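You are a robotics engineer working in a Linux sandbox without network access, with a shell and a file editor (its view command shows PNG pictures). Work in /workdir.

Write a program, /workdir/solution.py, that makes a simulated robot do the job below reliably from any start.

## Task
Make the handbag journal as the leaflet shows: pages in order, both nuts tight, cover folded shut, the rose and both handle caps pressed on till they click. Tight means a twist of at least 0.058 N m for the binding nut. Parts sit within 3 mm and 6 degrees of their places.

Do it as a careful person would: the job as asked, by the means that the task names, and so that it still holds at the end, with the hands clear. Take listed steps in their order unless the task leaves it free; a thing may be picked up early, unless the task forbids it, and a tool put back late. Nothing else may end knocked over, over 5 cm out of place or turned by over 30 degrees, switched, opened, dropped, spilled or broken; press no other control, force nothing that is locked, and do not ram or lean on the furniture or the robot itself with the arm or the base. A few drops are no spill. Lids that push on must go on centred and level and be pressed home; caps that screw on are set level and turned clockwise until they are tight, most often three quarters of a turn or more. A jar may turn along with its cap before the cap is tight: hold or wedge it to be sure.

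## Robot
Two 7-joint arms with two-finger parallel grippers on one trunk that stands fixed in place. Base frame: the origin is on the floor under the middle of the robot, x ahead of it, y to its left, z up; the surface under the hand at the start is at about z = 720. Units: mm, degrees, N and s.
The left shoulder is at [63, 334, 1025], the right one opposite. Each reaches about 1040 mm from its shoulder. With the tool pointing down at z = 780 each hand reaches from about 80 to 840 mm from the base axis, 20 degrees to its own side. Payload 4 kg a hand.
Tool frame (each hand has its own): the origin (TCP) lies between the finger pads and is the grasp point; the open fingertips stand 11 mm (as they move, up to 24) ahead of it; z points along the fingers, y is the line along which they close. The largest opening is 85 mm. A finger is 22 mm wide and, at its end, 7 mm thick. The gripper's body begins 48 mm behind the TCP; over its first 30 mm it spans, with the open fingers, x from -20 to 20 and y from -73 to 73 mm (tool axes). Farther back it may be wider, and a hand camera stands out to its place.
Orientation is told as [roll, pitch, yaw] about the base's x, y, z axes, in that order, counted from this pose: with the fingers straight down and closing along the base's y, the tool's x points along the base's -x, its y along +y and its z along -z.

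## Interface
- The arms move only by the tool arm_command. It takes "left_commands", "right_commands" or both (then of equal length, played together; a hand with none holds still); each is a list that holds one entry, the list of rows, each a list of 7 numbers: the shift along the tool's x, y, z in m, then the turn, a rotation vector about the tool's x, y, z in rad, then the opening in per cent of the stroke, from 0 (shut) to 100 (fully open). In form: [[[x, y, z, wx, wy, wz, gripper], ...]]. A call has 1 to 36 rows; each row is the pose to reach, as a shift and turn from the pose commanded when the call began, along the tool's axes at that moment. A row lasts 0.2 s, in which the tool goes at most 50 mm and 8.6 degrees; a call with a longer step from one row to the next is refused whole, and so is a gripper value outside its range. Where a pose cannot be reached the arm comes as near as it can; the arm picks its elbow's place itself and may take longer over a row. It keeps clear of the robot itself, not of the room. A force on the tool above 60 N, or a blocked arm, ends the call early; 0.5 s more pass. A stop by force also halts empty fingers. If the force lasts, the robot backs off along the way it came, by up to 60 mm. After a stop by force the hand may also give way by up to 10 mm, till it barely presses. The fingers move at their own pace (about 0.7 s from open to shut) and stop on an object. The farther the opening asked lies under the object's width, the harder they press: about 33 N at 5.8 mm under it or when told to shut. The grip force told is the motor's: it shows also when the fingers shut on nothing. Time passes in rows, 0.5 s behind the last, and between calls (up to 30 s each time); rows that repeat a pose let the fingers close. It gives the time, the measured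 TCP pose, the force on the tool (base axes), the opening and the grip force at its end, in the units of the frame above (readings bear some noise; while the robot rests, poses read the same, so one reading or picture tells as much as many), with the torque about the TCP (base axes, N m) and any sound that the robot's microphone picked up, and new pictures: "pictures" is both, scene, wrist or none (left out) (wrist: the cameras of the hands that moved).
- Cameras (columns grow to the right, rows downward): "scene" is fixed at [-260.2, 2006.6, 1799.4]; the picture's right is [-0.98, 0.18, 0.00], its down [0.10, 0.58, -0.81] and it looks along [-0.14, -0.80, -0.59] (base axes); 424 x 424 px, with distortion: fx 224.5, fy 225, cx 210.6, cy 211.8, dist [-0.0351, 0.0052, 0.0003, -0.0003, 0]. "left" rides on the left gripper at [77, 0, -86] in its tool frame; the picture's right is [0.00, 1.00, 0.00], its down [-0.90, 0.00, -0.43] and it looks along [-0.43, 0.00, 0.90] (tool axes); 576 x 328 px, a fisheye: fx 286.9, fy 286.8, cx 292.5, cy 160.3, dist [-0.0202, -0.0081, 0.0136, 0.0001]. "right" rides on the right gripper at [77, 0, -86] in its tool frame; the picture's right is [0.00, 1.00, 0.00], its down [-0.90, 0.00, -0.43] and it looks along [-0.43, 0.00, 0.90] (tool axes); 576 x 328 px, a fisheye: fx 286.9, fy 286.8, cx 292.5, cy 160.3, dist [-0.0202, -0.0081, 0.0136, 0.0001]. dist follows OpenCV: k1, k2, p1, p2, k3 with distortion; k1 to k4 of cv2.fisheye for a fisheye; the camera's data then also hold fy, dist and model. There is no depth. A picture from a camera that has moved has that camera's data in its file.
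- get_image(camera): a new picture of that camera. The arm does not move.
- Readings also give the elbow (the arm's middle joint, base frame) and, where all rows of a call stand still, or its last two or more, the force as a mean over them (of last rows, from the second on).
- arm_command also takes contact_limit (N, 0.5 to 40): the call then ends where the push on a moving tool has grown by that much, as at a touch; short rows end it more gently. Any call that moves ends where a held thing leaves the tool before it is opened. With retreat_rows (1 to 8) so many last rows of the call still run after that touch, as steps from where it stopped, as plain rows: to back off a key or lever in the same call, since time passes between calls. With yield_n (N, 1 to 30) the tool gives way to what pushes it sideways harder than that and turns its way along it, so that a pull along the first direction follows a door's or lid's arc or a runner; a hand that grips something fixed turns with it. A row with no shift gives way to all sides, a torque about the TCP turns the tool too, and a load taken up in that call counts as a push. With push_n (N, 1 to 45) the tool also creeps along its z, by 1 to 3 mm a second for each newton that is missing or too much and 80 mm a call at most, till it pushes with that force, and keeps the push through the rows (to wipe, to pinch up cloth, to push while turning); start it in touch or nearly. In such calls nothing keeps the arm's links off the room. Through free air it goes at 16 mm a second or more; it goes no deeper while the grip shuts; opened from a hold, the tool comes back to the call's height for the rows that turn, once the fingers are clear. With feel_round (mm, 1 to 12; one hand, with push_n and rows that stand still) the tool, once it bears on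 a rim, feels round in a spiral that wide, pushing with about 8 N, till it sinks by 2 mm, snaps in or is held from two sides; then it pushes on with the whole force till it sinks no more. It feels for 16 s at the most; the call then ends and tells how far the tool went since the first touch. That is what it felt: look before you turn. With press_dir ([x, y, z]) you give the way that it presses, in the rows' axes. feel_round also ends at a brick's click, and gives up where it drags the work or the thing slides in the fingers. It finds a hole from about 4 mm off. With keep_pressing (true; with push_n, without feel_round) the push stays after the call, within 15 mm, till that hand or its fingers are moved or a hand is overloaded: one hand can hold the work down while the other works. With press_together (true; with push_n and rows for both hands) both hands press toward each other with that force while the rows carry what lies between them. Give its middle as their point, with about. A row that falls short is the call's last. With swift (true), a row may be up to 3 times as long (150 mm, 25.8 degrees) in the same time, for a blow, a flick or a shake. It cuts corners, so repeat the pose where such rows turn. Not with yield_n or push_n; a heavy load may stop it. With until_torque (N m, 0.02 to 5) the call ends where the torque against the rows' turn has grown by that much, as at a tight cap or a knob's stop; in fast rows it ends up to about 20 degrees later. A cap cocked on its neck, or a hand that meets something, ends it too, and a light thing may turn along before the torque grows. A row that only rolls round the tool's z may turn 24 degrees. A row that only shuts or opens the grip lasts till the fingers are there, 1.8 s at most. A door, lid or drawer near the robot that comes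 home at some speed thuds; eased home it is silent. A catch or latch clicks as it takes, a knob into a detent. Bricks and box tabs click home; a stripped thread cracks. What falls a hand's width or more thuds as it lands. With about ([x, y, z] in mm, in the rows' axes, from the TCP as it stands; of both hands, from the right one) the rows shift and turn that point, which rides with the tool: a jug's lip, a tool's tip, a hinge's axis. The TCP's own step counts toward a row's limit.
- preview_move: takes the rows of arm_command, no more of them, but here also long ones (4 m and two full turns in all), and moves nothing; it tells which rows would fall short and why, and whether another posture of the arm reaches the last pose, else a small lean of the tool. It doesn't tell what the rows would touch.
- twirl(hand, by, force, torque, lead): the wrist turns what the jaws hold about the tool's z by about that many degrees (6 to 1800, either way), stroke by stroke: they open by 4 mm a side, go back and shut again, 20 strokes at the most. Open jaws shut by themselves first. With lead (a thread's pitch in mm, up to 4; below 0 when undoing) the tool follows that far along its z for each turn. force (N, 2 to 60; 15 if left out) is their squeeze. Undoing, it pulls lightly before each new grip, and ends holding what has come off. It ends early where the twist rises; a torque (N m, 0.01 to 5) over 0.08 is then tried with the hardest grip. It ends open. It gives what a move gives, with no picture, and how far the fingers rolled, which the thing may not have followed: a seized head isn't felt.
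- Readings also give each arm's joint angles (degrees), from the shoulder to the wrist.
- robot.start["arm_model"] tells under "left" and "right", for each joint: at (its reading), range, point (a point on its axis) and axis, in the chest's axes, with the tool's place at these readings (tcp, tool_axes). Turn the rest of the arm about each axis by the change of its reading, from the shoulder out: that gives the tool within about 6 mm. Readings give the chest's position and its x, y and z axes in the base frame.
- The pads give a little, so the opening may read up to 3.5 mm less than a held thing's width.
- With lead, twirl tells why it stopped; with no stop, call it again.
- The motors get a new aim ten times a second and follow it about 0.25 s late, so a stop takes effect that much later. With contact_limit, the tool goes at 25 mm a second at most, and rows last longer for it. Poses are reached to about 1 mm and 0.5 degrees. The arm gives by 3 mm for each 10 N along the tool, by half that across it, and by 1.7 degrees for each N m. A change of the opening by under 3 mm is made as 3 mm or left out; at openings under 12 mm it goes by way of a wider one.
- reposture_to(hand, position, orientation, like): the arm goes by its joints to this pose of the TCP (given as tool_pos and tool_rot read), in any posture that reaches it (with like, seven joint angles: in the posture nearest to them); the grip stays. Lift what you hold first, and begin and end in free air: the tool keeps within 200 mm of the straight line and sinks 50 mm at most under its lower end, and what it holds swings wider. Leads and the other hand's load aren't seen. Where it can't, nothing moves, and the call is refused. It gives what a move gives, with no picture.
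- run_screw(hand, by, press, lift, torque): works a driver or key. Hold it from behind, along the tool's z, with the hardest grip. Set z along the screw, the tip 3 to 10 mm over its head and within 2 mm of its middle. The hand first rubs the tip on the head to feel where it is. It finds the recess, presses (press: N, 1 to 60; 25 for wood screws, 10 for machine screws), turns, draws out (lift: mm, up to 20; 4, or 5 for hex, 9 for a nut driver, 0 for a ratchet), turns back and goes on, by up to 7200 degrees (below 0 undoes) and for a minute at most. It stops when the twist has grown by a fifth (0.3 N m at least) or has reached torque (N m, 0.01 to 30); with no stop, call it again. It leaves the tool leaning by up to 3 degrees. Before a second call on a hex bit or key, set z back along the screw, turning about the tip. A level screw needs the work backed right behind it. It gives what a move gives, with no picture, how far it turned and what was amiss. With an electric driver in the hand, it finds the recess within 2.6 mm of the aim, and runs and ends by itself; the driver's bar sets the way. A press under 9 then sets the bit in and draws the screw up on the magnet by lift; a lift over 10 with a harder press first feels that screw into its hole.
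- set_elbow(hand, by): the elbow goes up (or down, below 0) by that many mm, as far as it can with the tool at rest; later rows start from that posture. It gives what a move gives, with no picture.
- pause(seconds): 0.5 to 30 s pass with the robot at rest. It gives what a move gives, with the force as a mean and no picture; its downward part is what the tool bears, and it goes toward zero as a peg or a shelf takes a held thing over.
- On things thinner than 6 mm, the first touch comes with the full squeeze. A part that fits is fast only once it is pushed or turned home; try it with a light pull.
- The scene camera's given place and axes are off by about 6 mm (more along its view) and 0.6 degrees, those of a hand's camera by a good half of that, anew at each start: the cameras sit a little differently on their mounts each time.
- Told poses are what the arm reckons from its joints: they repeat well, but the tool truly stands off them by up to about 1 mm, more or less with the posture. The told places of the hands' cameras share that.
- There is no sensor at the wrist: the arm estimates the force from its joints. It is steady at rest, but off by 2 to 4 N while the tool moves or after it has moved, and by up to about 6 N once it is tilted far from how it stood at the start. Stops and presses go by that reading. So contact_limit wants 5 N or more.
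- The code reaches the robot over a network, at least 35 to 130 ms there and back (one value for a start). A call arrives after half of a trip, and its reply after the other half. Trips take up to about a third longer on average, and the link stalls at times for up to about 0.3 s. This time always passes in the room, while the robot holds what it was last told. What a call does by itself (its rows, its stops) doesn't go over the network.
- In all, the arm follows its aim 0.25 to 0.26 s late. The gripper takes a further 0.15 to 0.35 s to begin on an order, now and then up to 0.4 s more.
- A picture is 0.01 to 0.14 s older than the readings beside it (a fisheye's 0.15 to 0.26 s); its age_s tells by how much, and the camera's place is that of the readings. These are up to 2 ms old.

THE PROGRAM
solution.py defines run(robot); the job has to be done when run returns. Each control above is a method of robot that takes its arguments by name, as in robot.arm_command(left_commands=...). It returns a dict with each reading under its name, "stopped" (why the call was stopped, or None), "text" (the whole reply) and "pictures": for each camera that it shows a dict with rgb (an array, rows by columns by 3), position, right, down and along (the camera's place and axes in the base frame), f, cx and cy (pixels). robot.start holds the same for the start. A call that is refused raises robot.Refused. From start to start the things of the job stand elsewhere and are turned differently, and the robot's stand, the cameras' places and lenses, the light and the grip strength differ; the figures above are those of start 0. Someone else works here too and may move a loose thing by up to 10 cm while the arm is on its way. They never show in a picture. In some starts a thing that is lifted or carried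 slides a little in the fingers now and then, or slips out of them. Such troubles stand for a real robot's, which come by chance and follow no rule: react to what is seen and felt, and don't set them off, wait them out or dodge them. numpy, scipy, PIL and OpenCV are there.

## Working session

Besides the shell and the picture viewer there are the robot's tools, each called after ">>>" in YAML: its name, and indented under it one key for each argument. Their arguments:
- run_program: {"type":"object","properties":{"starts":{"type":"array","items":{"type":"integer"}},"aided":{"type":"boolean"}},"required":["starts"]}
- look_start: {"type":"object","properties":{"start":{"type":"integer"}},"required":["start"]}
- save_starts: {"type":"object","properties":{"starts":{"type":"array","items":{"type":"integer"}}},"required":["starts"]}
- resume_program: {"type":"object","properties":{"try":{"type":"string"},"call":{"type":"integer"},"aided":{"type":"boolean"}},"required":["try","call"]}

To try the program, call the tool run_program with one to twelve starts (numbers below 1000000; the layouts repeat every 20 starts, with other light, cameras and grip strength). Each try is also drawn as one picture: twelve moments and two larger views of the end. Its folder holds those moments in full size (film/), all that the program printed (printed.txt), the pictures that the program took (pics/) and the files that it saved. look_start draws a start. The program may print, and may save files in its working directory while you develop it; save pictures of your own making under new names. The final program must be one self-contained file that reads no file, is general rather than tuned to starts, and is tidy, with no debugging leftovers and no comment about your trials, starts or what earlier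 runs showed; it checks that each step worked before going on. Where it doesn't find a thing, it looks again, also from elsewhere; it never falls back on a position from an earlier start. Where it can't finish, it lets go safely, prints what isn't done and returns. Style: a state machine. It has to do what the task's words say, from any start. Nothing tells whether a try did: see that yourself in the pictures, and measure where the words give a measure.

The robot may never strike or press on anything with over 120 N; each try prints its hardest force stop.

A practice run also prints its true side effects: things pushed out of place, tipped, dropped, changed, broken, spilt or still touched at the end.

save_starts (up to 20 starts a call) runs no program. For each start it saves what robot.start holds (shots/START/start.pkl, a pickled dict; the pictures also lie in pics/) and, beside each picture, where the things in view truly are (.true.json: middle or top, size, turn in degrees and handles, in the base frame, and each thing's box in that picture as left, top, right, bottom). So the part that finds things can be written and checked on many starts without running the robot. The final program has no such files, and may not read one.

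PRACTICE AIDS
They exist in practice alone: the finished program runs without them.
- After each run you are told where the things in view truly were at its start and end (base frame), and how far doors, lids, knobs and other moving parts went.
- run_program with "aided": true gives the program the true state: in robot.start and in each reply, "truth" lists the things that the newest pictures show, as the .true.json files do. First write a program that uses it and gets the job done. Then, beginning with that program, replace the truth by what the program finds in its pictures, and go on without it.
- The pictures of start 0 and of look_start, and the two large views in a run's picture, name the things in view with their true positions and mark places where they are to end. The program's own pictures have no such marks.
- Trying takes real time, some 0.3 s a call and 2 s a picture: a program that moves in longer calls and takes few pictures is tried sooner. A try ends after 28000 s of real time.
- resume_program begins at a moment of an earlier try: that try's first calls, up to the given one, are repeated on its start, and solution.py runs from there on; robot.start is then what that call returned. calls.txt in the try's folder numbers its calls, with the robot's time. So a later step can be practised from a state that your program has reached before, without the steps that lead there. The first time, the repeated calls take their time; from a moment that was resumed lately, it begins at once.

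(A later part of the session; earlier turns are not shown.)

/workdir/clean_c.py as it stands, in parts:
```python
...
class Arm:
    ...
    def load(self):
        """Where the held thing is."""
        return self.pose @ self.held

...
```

>>> run_program:
  starts: [282,283,284,285,286,287,288,289,290,291,292,293]

```text
start 282: the program ran to its end; ended at 1105 s after 503 calls; force stops 0; side effects: none; picture: runs/045_start282/film.png
truly, at the start (base frame, mm): journal cover middle [544.0, 44.0, 751.0], turned 97.0 degrees; board page middle [380.0, -86.0, 735.0], turned -90.0 degrees; board page middle [382.0, -271.0, 735.0], turned -90.0 degrees; board page middle [379.0, 99.0, 735.0], turned -90.0 degrees; board page middle [381.0, -179.0, 735.0], turned -90.0 degrees; board page middle [380.0, 6.0, 735.0], turned -90.0 degrees; bead handle middle [539.0, -269.0, 736.0], turned 162.0 degrees; binding nut middle [366.0, 249.0, 730.0], turned -30.0 degrees; binding nut middle [521.0, 249.0, 730.0], turned -84.0 degrees; rose button middle [417.0, 216.0, 732.0], turned 17.0 degrees; handle cap middle [406.0, -326.0, 732.0], turned 78.0 degrees; handle cap middle [336.0, -423.0, 732.0], turned -16.0 degrees; journal cover flap middle [532.0, 149.0, 728.0], turned to 0.5 degrees (shut 90.0, open 0.0); journal cover top strip middle [537.0, 107.0, 730.0], turned to 0.9 degrees (shut 90.0, open 0.0); journal cover front panel middle [558.0, -79.0, 740.0], turned to -0.3 degrees (shut 90.0, open 0.0); pressing block middle [545.0, -90.0, 730.0], turned -90.0 degrees
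truly, at the end (base frame, mm): journal cover middle [547.0, -111.0, 752.0], turned -88.0 degrees; bead handle middle [551.0, -193.0, 739.0], turned -87.0 degrees; rose button middle [548.0, -133.0, 769.0], turned 79.0 degrees; handle cap middle [480.0, -148.0, 747.0], turned 46.0 degrees; handle rest middle [528.0, -402.0, 730.0], turned -90.0 degrees; journal cover top strip middle [549.0, -163.0, 748.0], turned to 86.2 degrees (shut 90.0, open 0.0); journal cover flap middle [548.0, -135.0, 763.0], turned to 93.1 degrees (shut 90.0, open 0.0)
truly, parts that move: journal cover flap turns from 90 (shut) to 0 (open) degrees: 0.5 at the start, -0.1 to 99.1 on the way, 93.1 at the end; journal cover top strip turns from 90 (shut) to 0 (open) degrees: 0.9 at the start, -0.3 to 93.8 on the way, 86.2 at the end; journal cover front panel turns from 90 (shut) to 0 (open) degrees: -0.3 at the start, -0.3 to 96.6 on the way, 88.3 at the end; journal cover spine turns from 90 (shut) to 0 (open) degrees: -0.8 at the start, -1 to 99.8 on the way, 91.3 at the end
Trouble while laying the cover on the block: the fingers did not close on the part
The journal is finished.

start 283: the program ran to its end; ended at 1040 s after 484 calls; force stops 0; side effects: none; picture: runs/045_start283/film.png
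truly, at the start (base frame, mm): journal cover middle [494.0, 74.0, 753.0], turned 93.0 degrees; board page middle [337.0, 118.0, 735.0], turned -90.0 degrees; board page middle [336.0, -67.0, 735.0], turned -90.0 degrees; board page middle [338.0, 303.0, 735.0], turned -90.0 degrees; board page middle [337.0, 26.0, 735.0], turned -90.0 degrees; board page middle [337.0, 211.0, 735.0], turned -90.0 degrees; bead handle middle [546.0, -192.0, 734.0], turned 120.0 degrees; binding nut middle [351.0, 355.0, 730.0], turned -61.0 degrees; binding nut middle [565.0, 413.0, 730.0], turned -40.0 degrees; rose button middle [396.0, 466.0, 732.0], turned 75.0 degrees; handle cap middle [344.0, -192.0, 732.0], turned -134.0 degrees; handle cap middle [289.0, -219.0, 732.0], turned -174.0 degrees; journal cover spine middle [497.0, 10.0, 735.0], turned to -0.0 degrees (shut 90.0, open 0.0); journal cover front panel middle [500.0, -49.0, 734.0], turned to -0.1 degrees (shut 90.0, open 0.0); page rest middle [337.0, 114.0, 730.0], turned -90.0 degrees; project board middle [432.0, 118.0, 723.0], turned -90.0 degrees
truly, at the end (base frame, mm): journal cover middle [507.0, 101.0, 752.0], turned -90.0 degrees; bead handle middle [508.0, 19.0, 739.0], turned -89.0 degrees; rose button middle [507.0, 79.0, 769.0], turned 151.0 degrees; handle rest middle [481.0, -198.0, 730.0], turned -90.0 degrees; journal cover spine middle [506.0, 151.0, 747.0], turned to 92.4 degrees (shut 90.0, open 0.0); project board middle [433.0, 118.0, 723.0], turned -90.0 degrees; page rest middle [338.0, 114.0, 730.0], turned -90.0 degrees
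truly, parts that move: journal cover spine turns from 90 (shut) to 0 (open) degrees: -0 at the start, -0 to 99.4 on the way, 92.4 at the end; journal cover front panel turns from 90 (shut) to 0 (open) degrees: -0.1 at the start, -0.1 to 93.1 on the way, 87.2 at the end; journal cover flap turns from 90 (shut) to 0 (open) degrees: 0 at the start, -0.1 to 99.1 on the way, 93.1 at the end; journal cover top strip turns from 90 (shut) to 0 (open) degrees: 0 at the start, -0.1 to 92.8 on the way, 86.3 at the end
The journal is finished.

start 284: the program ran to its end; ended at 2035 s after 913 calls; force stops 0; side effects: none; picture: runs/045_start284/film.png
truly, at the start (base frame, mm): journal cover middle [554.0, 60.0, 753.0], turned -91.0 degrees; board page middle [389.0, 83.0, 735.0], turned -91.0 degrees; board page middle [387.0, -102.0, 735.0], turned -91.0 degrees; board page middle [392.0, 268.0, 735.0], turned -91.0 degrees; board page middle [388.0, -10.0, 735.0], turned -91.0 degrees; board page middle [390.0, 175.0, 735.0], turned -91.0 degrees; bead handle middle [561.0, -229.0, 736.0], turned -151.0 degrees; binding nut middle [425.0, 364.0, 730.0], turned 59.0 degrees; binding nut middle [577.0, 252.0, 730.0], turned 157.0 degrees; rose button middle [387.0, 410.0, 732.0], turned 40.0 degrees; handle cap middle [415.0, -282.0, 732.0], turned 89.0 degrees; handle cap middle [372.0, -302.0, 732.0], turned 54.0 degrees; journal cover flap middle [552.0, -47.0, 735.0], turned to -0.0 degrees (shut 90.0, open 0.0); journal cover top strip middle [553.0, -5.0, 735.0], turned to -0.0 degrees (shut 90.0, open 0.0); page rest middle [389.0, 79.0, 730.0], turned -91.0 degrees; project board middle [484.0, 82.0, 723.0], turned -91.0 degrees
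truly, at the end (base frame, mm): journal cover middle [541.0, 38.0, 753.0], turned -83.0 degrees; board page middle [539.0, 59.0, 749.0], turned -83.0 degrees; bead handle middle [561.0, -229.0, 736.0], turned -151.0 degrees; binding nut middle [427.0, 370.0, 730.0], turned 98.0 degrees; rose button middle [371.0, 346.0, 732.0], turned 34.0 degrees; handle cap middle [415.0, -282.0, 732.0], turned 89.0 degrees; handle cap middle [373.0, -302.0, 732.0], turned 54.0 degrees; handle rest middle [530.0, -235.0, 730.0], turned -91.0 degrees; journal cover front panel middle [526.0, 160.0, 735.0], turned to 0.0 degrees (shut 90.0, open 0.0)
truly, parts that move: journal cover flap turns from 90 (shut) to 0 (open) degrees: -0 at the start, -0 to 0.2 on the way, 0 at the end; journal cover top strip turns from 90 (shut) to 0 (open) degrees: -0 at the start, -0 to 0.4 on the way, 0.1 at the end; journal cover front panel turns from 90 (shut) to 0 (open) degrees: -0 at the start, -0.1 to 1 on the way, 0 at the end; journal cover spine turns from 90 (shut) to 0 (open) degrees: 0 at the start, -0.6 to 6.7 on the way, 0.1 at the end
Trouble while setting the nuts on their posts: the nut has slid in the fingers
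Trouble while setting the nuts on their posts: the cover is not where it was
Trouble while setting the nuts on their posts: the nut has slid in the fingers
Trouble while setting the nuts on their posts: the nut has slid in the fingers
Trouble while setting the nuts on their posts: the nut has slid in the fingers
Trouble while setting the nuts on their posts: the nut did not go on its post
Trouble while setting the nuts on their posts: the nut has slid in the fingers
Trouble while setting the nuts on their posts: the nut has slid in the fingers
Trouble while setting the nuts on their posts: the nut has slid in the fingers
Trouble while setting the nuts on their posts: the nut has slid in the fingers
Trouble while setting the nuts on their posts: the nut has slid in the fingers
Trouble while setting the nuts on their posts: the nut did not go on its post
Trouble while setting the nuts on their posts: the nut has slid in the fingers
Trouble while setting the nuts on their posts: the fingers did not close on the part
Trouble while setting the nuts on their posts: the fingers did not close on the part
Trouble while setting the nuts on their posts: the fingers did not close on the part
Not done: setting the nuts on their posts, tightening the nuts, making room to fold, folding the front panel, folding the flap, pressing the rose on, laying the handle on its pins, pressing the caps on, checking the finished journal

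start 285: the program ran to its end; ended at 1066 s after 477 calls; force stops 0; side effects: none; picture: runs/045_start285/film.png
truly, at the start (base frame, mm): journal cover middle [595.0, 59.0, 753.0], turned -90.0 degrees; board page middle [430.0, 80.0, 735.0], turned -90.0 degrees; board page middle [430.0, -105.0, 735.0], turned -90.0 degrees; board page middle [430.0, 265.0, 735.0], turned -90.0 degrees; board page middle [430.0, -13.0, 735.0], turned -90.0 degrees; board page middle [430.0, 172.0, 735.0], turned -90.0 degrees; bead handle middle [584.0, -284.0, 732.0], turned -47.0 degrees; binding nut middle [450.0, 314.0, 730.0], turned -73.0 degrees; binding nut middle [602.0, 394.0, 730.0], turned 108.0 degrees; rose button middle [535.0, 270.0, 732.0], turned -22.0 degrees; handle cap middle [569.0, -145.0, 732.0], turned -36.0 degrees; handle cap middle [369.0, -259.0, 732.0], turned 87.0 degrees; handle rest middle [575.0, -236.0, 730.0], turned -90.0 degrees; journal cover flap middle [595.0, -48.0, 735.0], turned to -0.0 degrees (shut 90.0, open 0.0); journal cover top strip middle [595.0, -6.0, 735.0], turned to -0.0 degrees (shut 90.0, open 0.0); journal cover front panel middle [595.0, 182.0, 735.0], turned to -0.0 degrees (shut 90.0, open 0.0)
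truly, at the end (base frame, mm): journal cover middle [603.0, 60.0, 752.0], turned -87.0 degrees; rose button middle [604.0, 38.0, 769.0], turned 42.0 degrees; handle rest middle [576.0, -236.0, 730.0], turned -90.0 degrees
truly, parts that move: journal cover flap turns from 90 (shut) to 0 (open) degrees: -0 at the start, -0.1 to 99.1 on the way, 93 at the end; journal cover top strip turns from 90 (shut) to 0 (open) degrees: -0 at the start, -0.1 to 93.4 on the way, 86.3 at the end; journal cover front panel turns from 90 (shut) to 0 (open) degrees: -0 at the start, -0.1 to 98.5 on the way, 89.8 at the end; journal cover spine turns from 90 (shut) to 0 (open) degrees: 0 at the start, 0 to 97.9 on the way, 89.9 at the end
Trouble while pressing the caps on: the cap did not click
The journal is finished.

start 286: the program ran to its end; ended at 1018 s after 467 calls; force stops 0; side effects: none; picture: runs/045_start286/film.png
truly, at the start (base frame, mm): journal cover middle [512.0, 49.0, 753.0], turned -90.0 degrees; board page middle [347.0, 70.0, 735.0], turned -90.0 degrees; board page middle [347.0, -115.0, 735.0], turned -90.0 degrees; board page middle [347.0, 255.0, 735.0], turned -90.0 degrees; board page middle [347.0, -22.0, 735.0], turned -90.0 degrees; board page middle [347.0, 163.0, 735.0], turned -90.0 degrees; bead handle middle [492.0, -233.0, 738.0], turned -90.0 degrees; binding nut middle [339.0, 335.0, 730.0], turned 73.0 degrees; binding nut middle [590.0, 316.0, 730.0], turned -96.0 degrees; rose button middle [308.0, 392.0, 732.0], turned 0.0 degrees; handle cap middle [264.0, -363.0, 726.0], turned -38.0 degrees; handle cap middle [294.0, -292.0, 732.0], turned 83.0 degrees; journal cover flap middle [512.0, -58.0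, 735.0], turned to -0.0 degrees (shut 90.0, open 0.0); journal cover top strip middle [512.0, -16.0, 735.0], turned to -0.0 degrees (shut 90.0, open 0.0); handbag journal leaflet middle [749.0, -25.0, 853.0], turned -89.0 degrees; handle rest middle [492.0, -246.0, 730.0], turned -90.0 degrees
truly, at the end (base frame, mm): journal cover middle [516.0, 51.0, 752.0], turned -88.0 degrees; bead handle middle [518.0, -31.0, 739.0], turned -88.0 degrees; rose button middle [516.0, 29.0, 769.0], turned 76.0 degrees; handle rest middle [493.0, -246.0, 730.0], turned -90.0 degrees
truly, parts that move: journal cover flap turns from 90 (shut) to 0 (open) degrees: -0 at the start, -0.1 to 99.1 on the way, 93.1 at the end; journal cover top strip turns from 90 (shut) to 0 (open) degrees: -0 at the start, -0.1 to 93.8 on the way, 86.3 at the end; journal cover front panel turns from 90 (shut) to 0 (open) degrees: -0 at the start, -0.1 to 97.7 on the way, 89.2 at the end; journal cover spine turns from 90 (shut) to 0 (open) degrees: 0 at the start, 0 to 97.7 on the way, 90.4 at the end
Trouble while pressing the caps on: the cap is not where it was
The journal is finished.

start 287: the program ran to its end; ended at 1063 s after 482 calls; force stops 0; side effects: none; picture: runs/045_start287/film.png
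truly, at the start (base frame, mm): journal cover middle [501.0, -74.0, 753.0], turned -89.0 degrees; board page middle [336.0, -55.0, 735.0], turned -89.0 degrees; board page middle [339.0, -240.0, 735.0], turned -89.0 degrees; board page middle [333.0, 129.0, 735.0], turned -89.0 degrees; board page middle [338.0, -148.0, 735.0], turned -89.0 degrees; board page middle [334.0, 37.0, 735.0], turned -89.0 degrees; bead handle middle [472.0, -311.0, 735.0], turned -44.0 degrees; binding nut middle [432.0, 294.0, 730.0], turned 74.0 degrees; binding nut middle [535.0, 270.0, 730.0], turned 159.0 degrees; rose button middle [446.0, 222.0, 732.0], turned 166.0 degrees; handle cap middle [251.0, -66.0, 726.0], turned -38.0 degrees; handle cap middle [292.0, -308.0, 732.0], turned 143.0 degrees; journal cover flap middle [503.0, -181.0, 735.0], turned to -0.0 degrees (shut 90.0, open 0.0); journal cover top strip middle [502.0, -139.0, 735.0], turned to -0.0 degrees (shut 90.0, open 0.0); journal cover front panel middle [499.0, 49.0, 735.0], turned to -0.0 degrees (shut 90.0, open 0.0); handle rest middle [486.0, -369.0, 730.0], turned -89.0 degrees
truly, at the end (base frame, mm): journal cover middle [507.0, -75.0, 752.0], turned -89.0 degrees; bead handle middle [509.0, -158.0, 739.0], turned -89.0 degrees; rose button middle [507.0, -97.0, 769.0], turned -132.0 degrees; handle cap middle [440.0, -111.0, 747.0], turned -21.0 degrees; handle cap middle [576.0, -108.0, 747.0], turned -41.0 degrees; handle rest middle [487.0, -369.0, 730.0], turned -89.0 degrees; journal cover top strip middle [508.0, -127.0, 748.0], turned to 86.2 degrees (shut 90.0, open 0.0)
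truly, parts that move: journal cover flap turns from 90 (shut) to 0 (open) degrees: -0 at the start, -0.1 to 99.2 on the way, 93.1 at the end; journal cover top strip turns from 90 (shut) to 0 (open) degrees: -0 at the start, -0.9 to 93.4 on the way, 86.2 at the end; journal cover front panel turns from 90 (shut) to 0 (open) degrees: -0 at the start, -0 to 91.9 on the way, 87.4 at the end; journal cover spine turns from 90 (shut) to 0 (open) degrees: 0 at the start, 0 to 98.4 on the way, 92.2 at the end
The journal is finished.

start 288: the program ran to its end; ended at 977 s after 456 calls; force stops 0; side effects: none; picture: runs/045_start288/film.png
truly, at the start (base frame, mm): journal cover middle [546.0, -7.0, 753.0], turned -91.0 degrees; board page middle [381.0, 16.0, 735.0], turned -91.0 degrees; board page middle [379.0, -169.0, 735.0], turned -91.0 degrees; board page middle [384.0, 201.0, 735.0], turned -91.0 degrees; board page middle [380.0, -76.0, 735.0], turned -91.0 degrees; board page middle [382.0, 109.0, 735.0], turned -91.0 degrees; bead handle middle [584.0, -339.0, 734.0], turned 88.0 degrees; binding nut middle [464.0, 348.0, 730.0], turned 134.0 degrees; binding nut middle [575.0, 341.0, 730.0], turned 16.0 degrees; rose button middle [509.0, 352.0, 732.0], turned 39.0 degrees; handle cap middle [374.0, -295.0, 732.0], turned 97.0 degrees; handle cap middle [391.0, -348.0, 732.0], turned 165.0 degrees; journal cover flap middle [544.0, -114.0, 735.0], turned to -0.0 degrees (shut 90.0, open 0.0); handle rest middle [522.0, -302.0, 730.0], turned -91.0 degrees; journal cover top strip middle [545.0, -72.0, 735.0], turned to -0.0 degrees (shut 90.0, open 0.0); pressing block middle [546.0, 10.0, 730.0], turned -91.0 degrees
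truly, at the end (base frame, mm): journal cover middle [554.0, -6.0, 752.0], turned -90.0 degrees; bead handle middle [554.0, -88.0, 739.0], turned -90.0 degrees; rose button middle [554.0, -28.0, 769.0], turned 84.0 degrees; handle rest middle [523.0, -302.0, 730.0], turned -91.0 degrees
truly, parts that move: journal cover flap turns from 90 (shut) to 0 (open) degrees: -0 at the start, -0.1 to 99.2 on the way, 93.1 at the end; journal cover top strip turns from 90 (shut) to 0 (open) degrees: -0 at the start, -0.1 to 95.5 on the way, 86.2 at the end; journal cover front panel turns from 90 (shut) to 0 (open) degrees: -0 at the start, -0.1 to 95.9 on the way, 87.5 at the end; journal cover spine turns from 90 (shut) to 0 (open) degrees: 0 at the start, 0 to 98.5 on the way, 92.2 at the end
The journal is finished.

start 289: the program ran to its end; ended at 1038 s after 453 calls; force stops 0; side effects: none; picture: runs/045_start289/film.png
truly, at the start (base frame, mm): journal cover middle [604.0, 58.0, 753.0], turned -90.0 degrees; board page middle [439.0, 80.0, 735.0], turned -90.0 degrees; board page middle [438.0, -105.0, 735.0], turned -90.0 degrees; board page middle [441.0, 265.0, 735.0], turned -90.0 degrees; board page middle [439.0, -12.0, 735.0], turned -90.0 degrees; board page middle [440.0, 173.0, 735.0], turned -90.0 degrees; bead handle middle [654.0, -300.0, 729.0], turned 153.0 degrees; binding nut middle [382.0, 380.0, 730.0], turned 115.0 degrees; binding nut middle [657.0, 403.0, 730.0], turned -100.0 degrees; rose button middle [567.0, 434.0, 732.0], turned -138.0 degrees; handle cap middle [350.0, -234.0, 726.0], turned 125.0 degrees; handle cap middle [480.0, -292.0, 732.0], turned -50.0 degrees; journal cover flap middle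 [603.0, -49.0, 735.0], turned to -0.0 degrees (shut 90.0, open 0.0); journal cover top strip middle [604.0, -7.0, 735.0], turned to -0.0 degrees (shut 90.0, open 0.0); handle rest middle [582.0, -237.0, 730.0], turned -90.0 degrees; pressing block middle [604.0, 74.0, 730.0], turned -90.0 degrees
truly, at the end (base frame, mm): journal cover middle [611.0, 59.0, 752.0], turned -88.0 degrees; bead handle middle [614.0, -24.0, 739.0], turned -88.0 degrees; rose button middle [612.0, 37.0, 769.0], turned -91.0 degrees; handle rest middle [583.0, -237.0, 730.0], turned -90.0 degrees
truly, parts that move: journal cover flap turns from 90 (shut) to 0 (open) degrees: -0 at the start, -0.1 to 99.1 on the way, 93.1 at the end; journal cover top strip turns from 90 (shut) to 0 (open) degrees: -0 at the start, -0.1 to 98.9 on the way, 86.3 at the end; journal cover front panel turns from 90 (shut) to 0 (open) degrees: -0 at the start, -0.1 to 97.7 on the way, 88.7 at the end; journal cover spine turns from 90 (shut) to 0 (open) degrees: 0 at the start, 0 to 100.9 on the way, 90.9 at the end
The journal is finished.

start 290: the program ran to its end; ended at 1073 s after 497 calls; force stops 0; side effects: none; picture: runs/045_start290/film.png
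truly, at the start (base frame, mm): journal cover middle [517.0, 242.0, 751.0], turned -88.0 degrees; board page middle [334.0, -8.0, 735.0], turned -90.0 degrees; board page middle [335.0, -193.0, 735.0], turned -90.0 degrees; board page middle [333.0, 177.0, 735.0], turned -90.0 degrees; board page middle [334.0, -100.0, 735.0], turned -90.0 degrees; board page middle [333.0, 85.0, 735.0], turned -90.0 degrees; bead handle middle [513.0, -268.0, 735.0], turned 117.0 degrees; binding nut middle [337.0, 349.0, 730.0], turned -21.0 degrees; rose button middle [347.0, 306.0, 732.0], turned -14.0 degrees; handle cap middle [272.0, -325.0, 732.0], turned 144.0 degrees; handle cap middle [315.0, -259.0, 732.0], turned 119.0 degrees; page rest middle [334.0, -12.0, 730.0], turned -90.0 degrees; project board middle [429.0, -7.0, 723.0], turned -90.0 degrees; journal cover spine middle [513.0, 306.0, 733.0], turned to -0.2 degrees (shut 90.0, open 0.0); journal cover front panel middle [512.0, 365.0, 733.0], turned to -0.2 degrees (shut 90.0, open 0.0); pressing block middle [499.0, -11.0, 730.0], turned -90.0 degrees
truly, at the end (base frame, mm): journal cover middle [503.0, -26.0, 752.0], turned -88.0 degrees; bead handle middle [505.0, -109.0, 739.0], turned -88.0 degrees; rose button middle [503.0, -48.0, 769.0], turned 63.0 degrees; handle rest middle [481.0, -323.0, 730.0], turned -90.0 degrees
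truly, parts that move: journal cover spine turns from 90 (shut) to 0 (open) degrees: -0.2 at the start, -0.3 to 100.7 on the way, 91.3 at the end; journal cover front panel turns from 90 (shut) to 0 (open) degrees: -0.2 at the start, -0.2 to 97.2 on the way, 88.4 at the end; journal cover top strip turns from 90 (shut) to 0 (open) degrees: -0.1 at the start, -0.2 to 93.9 on the way, 86.3 at the end; journal cover flap turns from 90 (shut) to 0 (open) degrees: -0 at the start, -0.1 to 99.1 on the way, 93.1 at the end
The journal is finished.

start 291: the program ran to its end; ended at 1273 s after 573 calls; force stops 0; side effects: none; picture: runs/045_start291/film.png
truly, at the start (base frame, mm): journal cover middle [552.0, 64.0, 749.0], turned 71.0 degrees; board page middle [386.0, -105.0, 735.0], turned -88.0 degrees; board page middle [392.0, -290.0, 735.0], turned -88.0 degrees; board page middle [381.0, 80.0, 735.0], turned -88.0 degrees; board page middle [389.0, -197.0, 735.0], turned -88.0 degrees; board page middle [384.0, -12.0, 735.0], turned -88.0 degrees; bead handle middle [545.0, -259.0, 736.0], turned 145.0 degrees; binding nut middle [478.0, 222.0, 730.0], turned 143.0 degrees; binding nut middle [592.0, 230.0, 730.0], turned -149.0 degrees; rose button middle [377.0, 251.0, 732.0], turned 136.0 degrees; handle cap middle [357.0, -437.0, 732.0], turned -165.0 degrees; handle cap middle [314.0, -392.0, 726.0], turned -94.0 degrees; pressing block middle [551.0, -105.0, 730.0], turned -88.0 degrees; journal cover front panel middle [511.0, -53.0, 738.0], turned to -0.5 degrees (shut 90.0, open 0.0); project board middle [481.0, -102.0, 723.0], turned -88.0 degrees; page rest middle [386.0, -109.0, 730.0], turned -88.0 degrees
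truly, at the end (base frame, mm): journal cover middle [557.0, -118.0, 752.0], turned -86.0 degrees; bead handle middle [563.0, -200.0, 739.0], turned -86.0 degrees; rose button middle [558.0, -140.0, 769.0], turned -175.0 degrees; handle rest middle [541.0, -417.0, 730.0], turned -88.0 degrees; journal cover top strip middle [560.0, -170.0, 748.0], turned to 86.3 degrees (shut 90.0, open 0.0); journal cover flap middle [558.0, -142.0, 763.0], turned to 93.1 degrees (shut 90.0, open 0.0); page rest middle [387.0, -109.0, 730.0], turned -88.0 degrees
truly, parts that move: journal cover front panel turns from 90 (shut) to 0 (open) degrees: -0.5 at the start, -0.5 to 98.2 on the way, 90.6 at the end; journal cover flap turns from 90 (shut) to 0 (open) degrees: 1.3 at the start, -0.1 to 99.1 on the way, 93.1 at the end; journal cover top strip turns from 90 (shut) to 0 (open) degrees: 2.8 at the start, -0.1 to 93.8 on the way, 86.3 at the end; journal cover spine turns from 90 (shut) to 0 (open) degrees: 0 at the start, 0 to 98.6 on the way, 89.1 at the end
The journal is finished.

start 292: the program ran to its end; ended at 1132 s after 506 calls; force stops 0; side effects: none; picture: runs/045_start292/film.png
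truly, at the start (base frame, mm): journal cover middle [549.0, 59.0, 753.0], turned -90.0 degrees; board page middle [384.0, 80.0, 735.0], turned -90.0 degrees; board page middle [384.0, -105.0, 735.0], turned -90.0 degrees; board page middle [384.0, 265.0, 735.0], turned -90.0 degrees; board page middle [384.0, -13.0, 735.0], turned -90.0 degrees; board page middle [384.0, 172.0, 735.0], turned -90.0 degrees; bead handle middle [558.0, -201.0, 736.0], turned -133.0 degrees; binding nut middle [486.0, 293.0, 730.0], turned 105.0 degrees; binding nut middle [537.0, 264.0, 730.0], turned -71.0 degrees; rose button middle [355.0, 370.0, 732.0], turned -109.0 degrees; handle cap middle [364.0, -304.0, 732.0], turned -136.0 degrees; handle cap middle [434.0, -154.0, 732.0], turned 49.0 degrees; page rest middle [384.0, 76.0, 730.0], turned -90.0 degrees; journal cover flap middle [549.0, -48.0, 735.0], turned to -0.0 degrees (shut 90.0, open 0.0); journal cover top strip middle [549.0, -6.0, 735.0], turned to -0.0 degrees (shut 90.0, open 0.0); project board middle [479.0, 80.0, 723.0], turned -90.0 degrees
truly, at the end (base frame, mm): journal cover middle [556.0, 61.0, 752.0], turned -88.0 degrees; bead handle middle [558.0, -22.0, 739.0], turned -88.0 degrees; rose button middle [556.0, 39.0, 769.0], turned -47.0 degrees; handle cap middle [489.0, 24.0, 747.0], turned -30.0 degrees; handle rest middle [530.0, -236.0, 730.0], turned -90.0 degrees
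truly, parts that move: journal cover flap turns from 90 (shut) to 0 (open) degrees: -0 at the start, -0.2 to 99.2 on the way, 93.1 at the end; journal cover top strip turns from 90 (shut) to 0 (open) degrees: -0 at the start, -0.1 to 93.1 on the way, 86.2 at the end; journal cover front panel turns from 90 (shut) to 0 (open) degrees: -0 at the start, -0.1 to 95 on the way, 87.2 at the end; journal cover spine turns from 90 (shut) to 0 (open) degrees: 0 at the start, 0 to 100.5 on the way, 92.5 at the end
Trouble while stacking the pages: the left arm stopped: stopped in row 12 (left hand): the held thing left the tool; the commanded pose is now the measured one
Trouble while stacking the pages: the left arm stopped: stopped in row 7 (left hand): the held thing left the tool; the commanded pose is now the measured one
Trouble while pressing the caps on: the cap has slid in the fingers
The journal is finished.

start 293: the program ran to its end; ended at 1075 s after 484 calls; force stops 0; side effects: none; picture: runs/045_start293/film.png
truly, at the start (base frame, mm): journal cover middle [501.0, 95.0, 753.0], turned -88.0 degrees; board page middle [335.0, 111.0, 735.0], turned -88.0 degrees; board page middle [341.0, -74.0, 735.0], turned -88.0 degrees; board page middle [330.0, 295.0, 735.0], turned -88.0 degrees; board page middle [338.0, 18.0, 735.0], turned -88.0 degrees; board page middle [332.0, 203.0, 735.0], turned -88.0 degrees; bead handle middle [513.0, -286.0, 733.0], turned 55.0 degrees; binding nut middle [282.0, 381.0, 730.0], turned -58.0 degrees; binding nut middle [505.0, 471.0, 730.0], turned 74.0 degrees; rose button middle [312.0, 462.0, 732.0], turned -98.0 degrees; handle cap middle [289.0, -234.0, 732.0], turned 86.0 degrees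; handle cap middle [320.0, -278.0, 732.0], turned 34.0 degrees; journal cover front panel middle [497.0, 218.0, 735.0], turned to -0.0 degrees (shut 90.0, open 0.0); journal cover flap middle [504.0, -12.0, 735.0], turned to -0.0 degrees (shut 90.0, open 0.0); journal cover spine middle [499.0, 158.0, 735.0], turned to 0.0 degrees (shut 90.0, open 0.0); journal cover top strip middle [503.0, 30.0, 735.0], turned to -0.0 degrees (shut 90.0, open 0.0)
truly, at the end (base frame, mm): journal cover middle [506.0, 96.0, 752.0], turned -85.0 degrees; rose button middle [508.0, 74.0, 769.0], turned -34.0 degrees; handle rest middle [491.0, -201.0, 730.0], turned -88.0 degrees; journal cover spine middle [502.0, 147.0, 747.0], turned to 90.0 degrees (shut 90.0, open 0.0); project board middle [431.0, 114.0, 723.0], turned -88.0 degrees
truly, parts that move: journal cover front panel turns from 90 (shut) to 0 (open) degrees: -0 at the start, -0 to 98.2 on the way, 89.6 at the end; journal cover flap turns from 90 (shut) to 0 (open) degrees: -0 at the start, -0.1 to 99 on the way, 93.1 at the end; journal cover spine turns from 90 (shut) to 0 (open) degrees: 0 at the start, 0 to 98.7 on the way, 90 at the end; journal cover top strip turns from 90 (shut) to 0 (open) degrees: -0 at the start, -0.1 to 93.8 on the way, 86.3 at the end
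Trouble while laying the handle on its pins: the handle is not where it was
The journal is finished.
```

```bash
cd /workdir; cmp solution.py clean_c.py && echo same
python3 - <<'E'
import glob,cv2,numpy as np
rows=[]
for s in range(282,294):
    if s==284: continue
    fs=sorted(glob.glob(f'runs/045_start{s}/pics/*_right.png'),key=lambda f:int(f.split('/')[-1].split('_')[0]))[-3:]
    ims=[cv2.imread(f)[:260,130:450] for f in fs]
    r=np.hstack(ims); cv2.putText(r,str(s),(4,22),0,.8,(0,0,255),2); rows.append(r)
rows.append(rows[0]*0)
cv2.imwrite('view/a.png',np.hstack([np.vstack(rows[:6]),np.vstack(rows[6:])]))
E
```

```text
same
```

View /workdir/view/a.png

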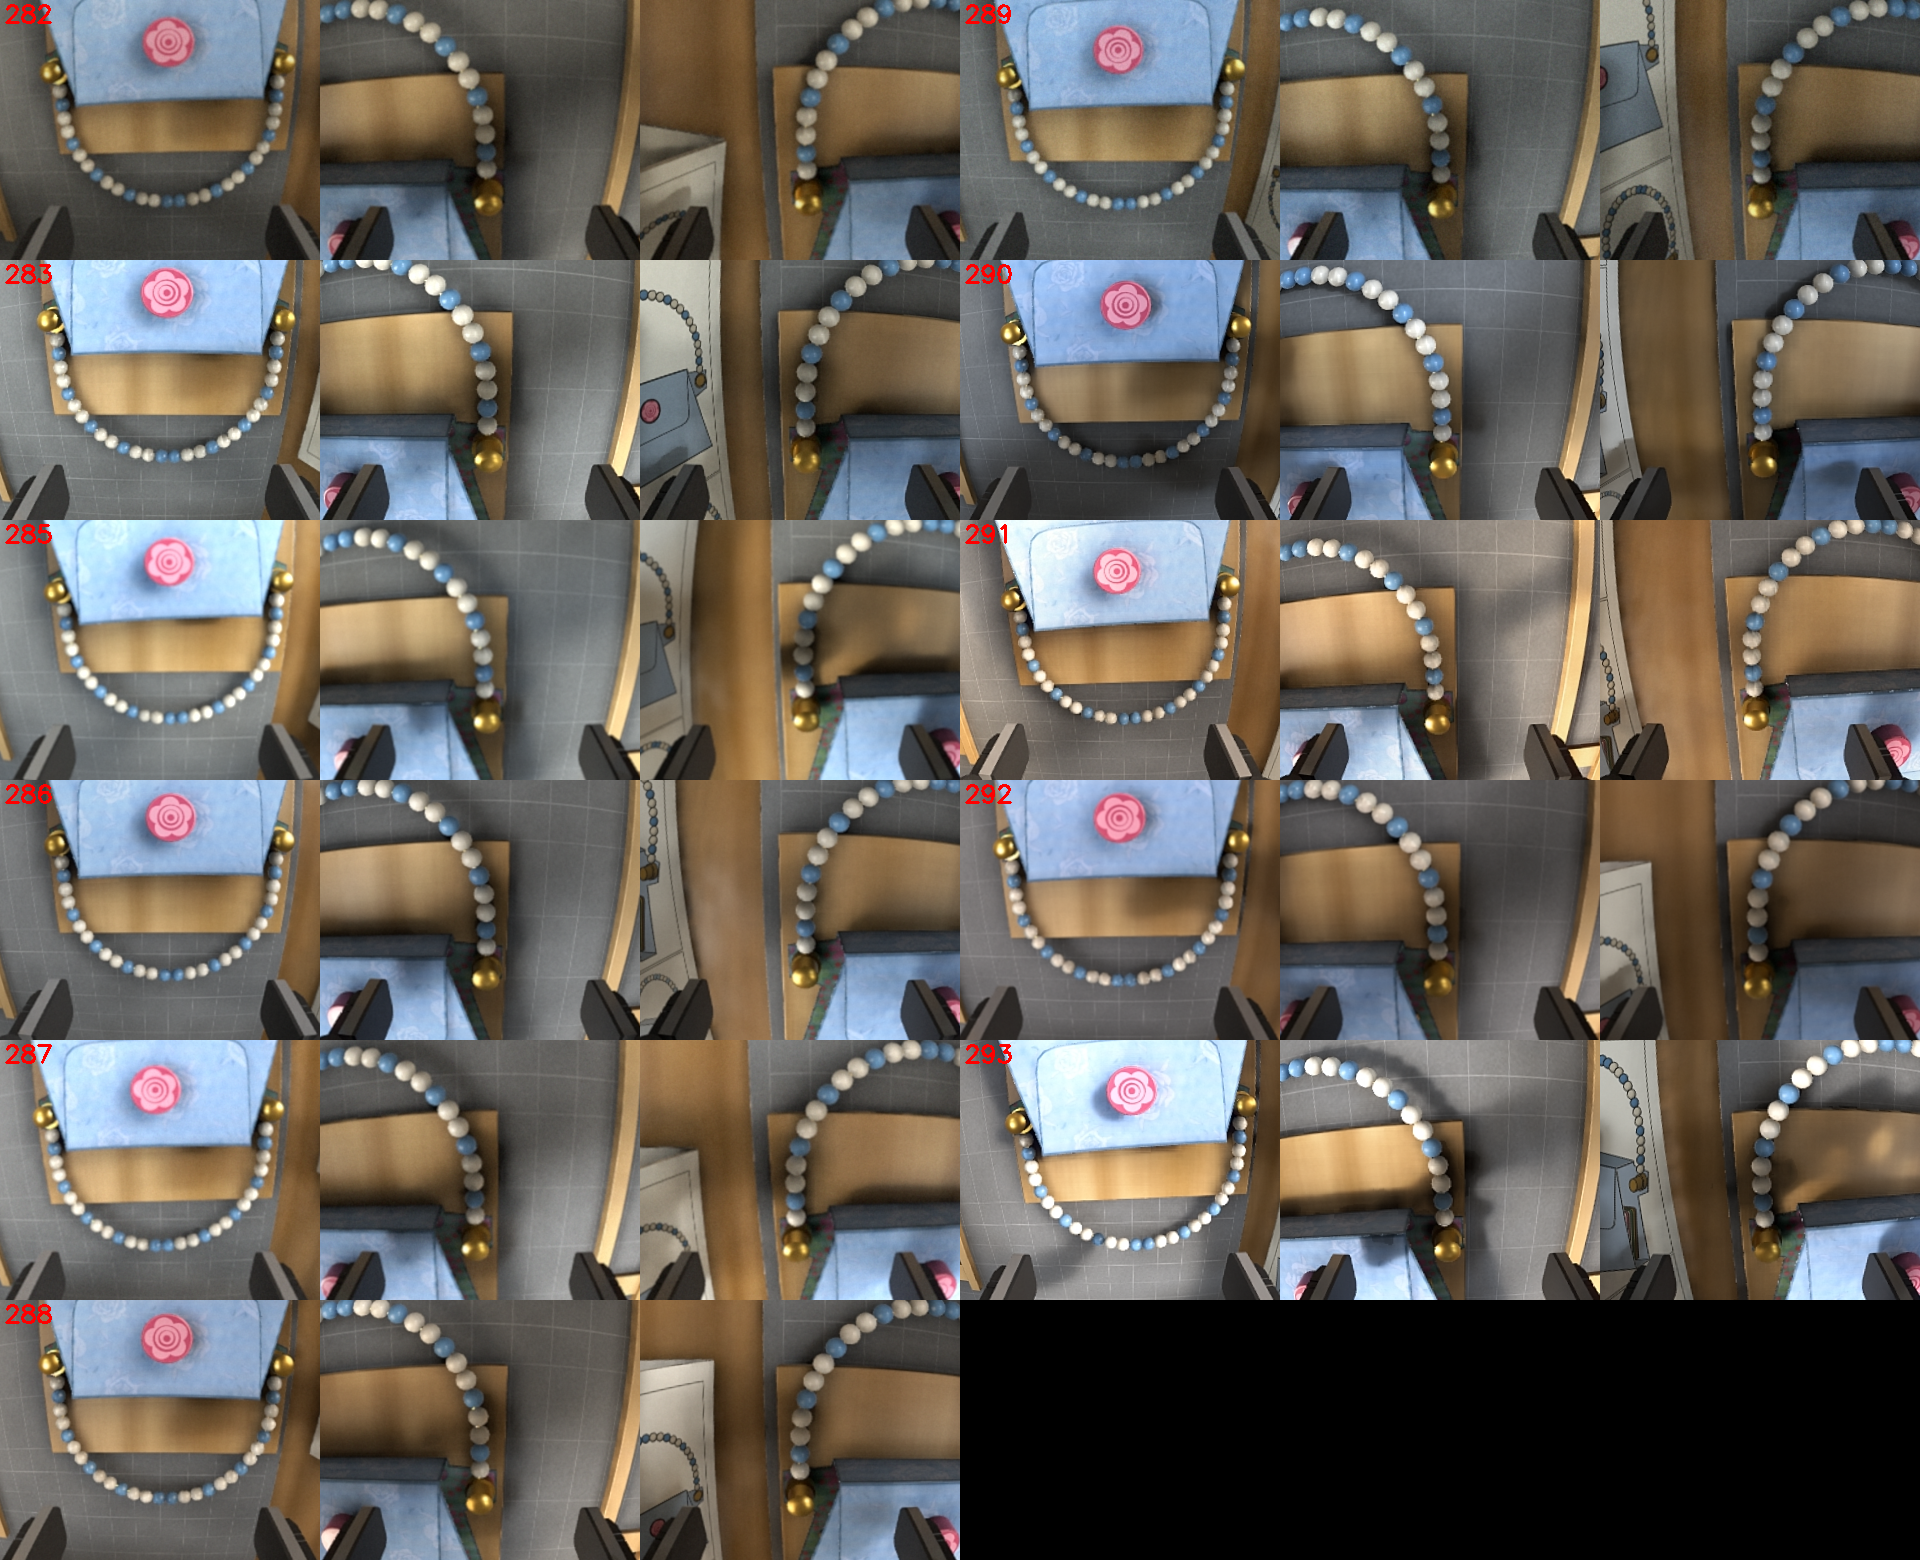

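```bash
cd /workdir; python3 - <<'E'
import glob,cv2,json,numpy as np
# pictures taken after each page is laid: left hand, empty, about 135 over the stack, before the nuts
rows=[]
for s in range(282,294):
    fs=sorted(glob.glob(f'runs/045_start{s}/pics/*_left.png'),key=lambda f:int(f.split('/')[-1].split('_')[0]))
    J=[json.load(open(f[:-4]+'.json')) for f in fs]
    z=[j['position'][2] for j in J]
    pick=[fs[k] for k in range(1,len(fs)) if 866<z[k]<893 and z[k]>z[k-1]-3 and 855<z[k-1]<880 and np.hypot(*np.subtract(J[k]['position'],J[k-1]['position'])[:2])<110][:7]
    ims=[cv2.resize(cv2.imread(f)[:260,130:450],None,fx=.5,fy=.5,interpolation=cv2.INTER_AREA) for f in pick]
    ims+=[np.zeros((130,160,3),np.uint8)]*(7-len(ims))
    r=np.hstack(ims); cv2.putText(r,str(s),(4,16),0,.6,(0,0,255),2); rows.append(r)
cv2.imwrite('view/a.png',np.vstack(rows))
E
python3 - <<'E'
import glob,json
fs=sorted(glob.glob('/workdir/runs/045_start284/pics/*_left.json'),key=lambda f:int(f.split('/')[-1].split('_')[0]))
print(' '.join(f"{f.split('/')[-1][:-10]}:{[round(x) for x in json.load(open(f))['position']]}".replace(' ','') for f in fs[20:85]))
E
```

```text
092:[427,269,877] 101:[588,82,882] 109:[586,83,877] 112:[423,-8,878] 120:[592,81,882] 128:[586,82,882] 132:[426,177,878] 139:[590,82,882] 147:[587,81,884] 149:[458,397,964] 151:[644,397,964] 153:[606,252,882] 156:[576,181,877] 160:[576,330,870] 168:[519,178,904] 176:[518,176,902] 187:[576,284,880] 190:[648,248,876] 193:[576,331,891] 200:[519,176,904] 201:[519,134,923] 202:[519,150,1003] 203:[519,134,923] 211:[629,102,998] 216:[617,124,905] 223:[552,-38,872] 230:[629,61,1000] 231:[603,246,901] 233:[451,361,880] 236:[406,296,875] 240:[478,420,868] 247:[560,165,903] 256:[557,166,903] 265:[445,388,877] 268:[476,314,874] 272:[499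,386,868] 279:[559,166,904] 287:[559,167,902] 296:[453,372,879] 299:[444,294,875] 303:[445,439,868] 310:[521,178,904] 318:[521,178,903] 326:[472,376,964] 327:[458,410,964] 328:[643,409,964] 329:[457,119,963] 330:[642,119,963] 332:[456,-150,962] 333:[632,-142,963] 335:[303,110,880] 338:[287,40,876] 341:[275,31,880] 344:[273,-4,880] 347:[408,36,881] 351:[329,48,875] 354:[377,190,881] 357:[424,119,876] 360:[307,154,874] 363:[511,136,875] 367:[431,263,882] 370:[369,214,876] 373:[311,243,876] 376:[514,238,876] 380:[456,360,882]
```

View /workdir/view/a.png

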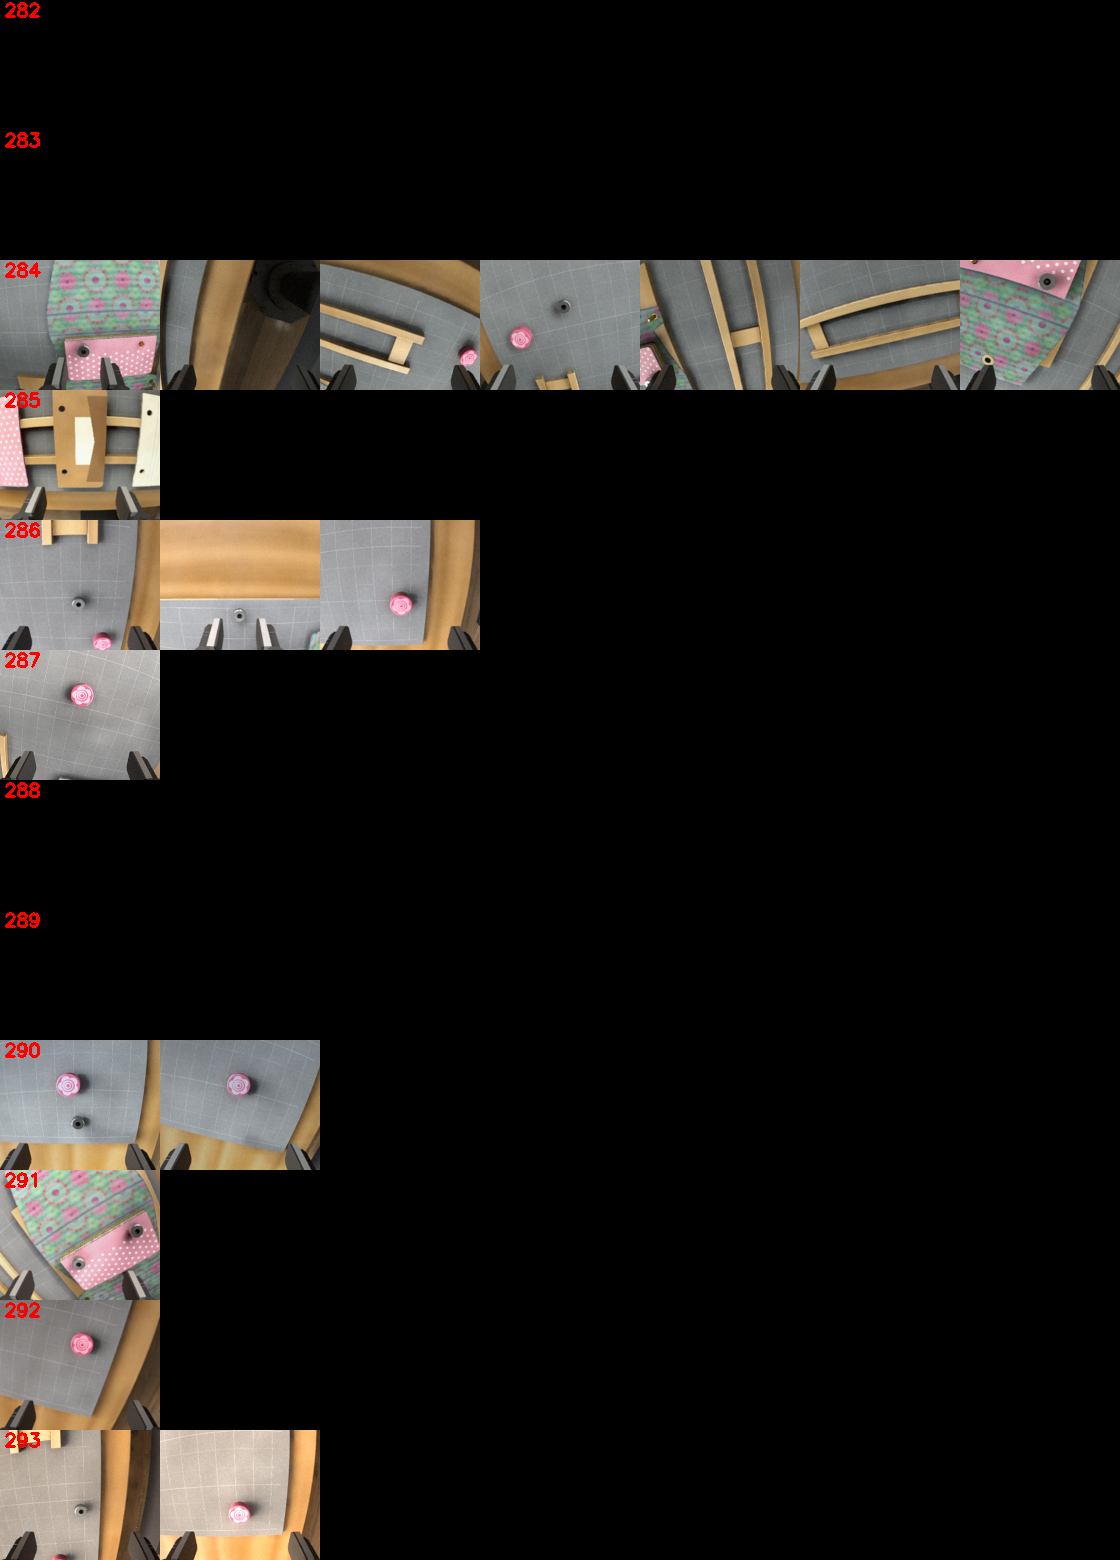

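```bash
cd /workdir; P=runs/045_start284/pics; python3 mont.py view/b.png 4 0.8 $(for n in 147 160 168 176 187 193 200 201 202 216 223 230 240 247 256 279; do echo $P/${n}_left.png; done); sed -n 1,183p src/e2_parts.py | grep -n "def fit_held" -A22; grep -n "^NUT =" -A6 src/e2_parts.py
```

```text
140:def fit_held(view, kind, part):
141-    """A held part's pose near a guess, or None. The pads centre it, but it may sit anywhere along them."""
142-    across = view.hand[:3, 1]
143-
144-    def centred(guess):
145-        return moved(guess, across * np.dot(view.hand[:3, 3] - guess[:3, 3], across))
146-
147-    guesses = [moved(centred(part), np.cross(across, UP) * shift) for shift in np.arange(-4, 4.1, 0.25)]
148-    part = max(guesses, key=lambda guess: locate([view], guess, kind.shape, 0, 0.25)[1])
149-    part, met = fit_edges([view], part, kind.shape, (1, 1, 0, 0, 0, 0), (0.6,))
150-    return centred(part) if met > 0.6 else None
151-
152-
153-def nut_on_post(view, post):
154-    """The height over a post's base at which a picture shows a nut's foot, or None if it shows no nut."""
155-    score, height = max((locate([view], pose(post + UP * z), NUT.shape, 0.5)[1], z) for z in np.arange(12, 25, 0.25))
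156-    return height if score > 0.3 else None
157-
158-
159-def cap_on_pin(view, pin):
160-    """Whether a slanting picture shows a cap's dome over a pin's base."""
161-    def dome(eye):
162-        outline = CAP.shape(eye)
76:NUT = Kind("nut", [(6.2, 0), (7, 0.8), (7, 7.2), (6.2, 8)], [(2.5, 8, 90, 90), (2.5, 0, -90, -90)], nut_clue,
77-           gold=(-0.15, 0.15), clearance=1.5, squeeze=11)
78-ROSE = Kind("rose", [(11.9, 0), (11.9, 10.2), (11.2, 11)], [(1.6, 11, 90, 90), (2.5, 0, -90, -90)], rose_clue,
79-            gold=(-0.3, 0.1), clearance=2.5, squeeze=0)
80-CAP = Kind("cap", [(6.5, 0), (6.5, 10.2), (4.8, 11.1), (2.5, 11.8), (0.5, 12)],
81-           [(6.5, 10.2, 0, 60), (6.5, 0, 0, -90), (2.5, 0, -90, -90)], cap_clue,
82-           gold=(0.23, 1), clearance=3.0, squeeze=0)
```

```bash
cd /workdir; python3 - <<'E'
import glob,cv2,json,numpy as np
rows=[]
for s in range(282,294):
    fs=sorted(glob.glob(f'runs/045_start{s}/pics/*_left.png'),key=lambda f:int(f.split('/')[-1].split('_')[0]))
    p=np.array([json.load(open(f[:-4]+'.json'))['position'] for f in fs])
    pick=[fs[k] for k in range(1,len(fs)) if 868<p[k,2]<892 and 868<p[k-1,2]<892 and np.hypot(*(p[k]-p[k-1])[:2])<30][:6]
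    ims=[cv2.resize(cv2.imread(f)[:260,130:450],None,fx=.5,fy=.5,interpolation=cv2.INTER_AREA) for f in pick]
    ims+=[np.zeros((130,160,3),np.uint8)]*(6-len(ims))
    r=np.hstack(ims); cv2.putText(r,str(s),(4,16),0,.6,(0,0,255),2); rows.append(r)
cv2.imwrite('view/a.png',np.hstack([np.vstack(rows[:6]),np.vstack(rows[6:])]))
E
```

```text
(no output)
```

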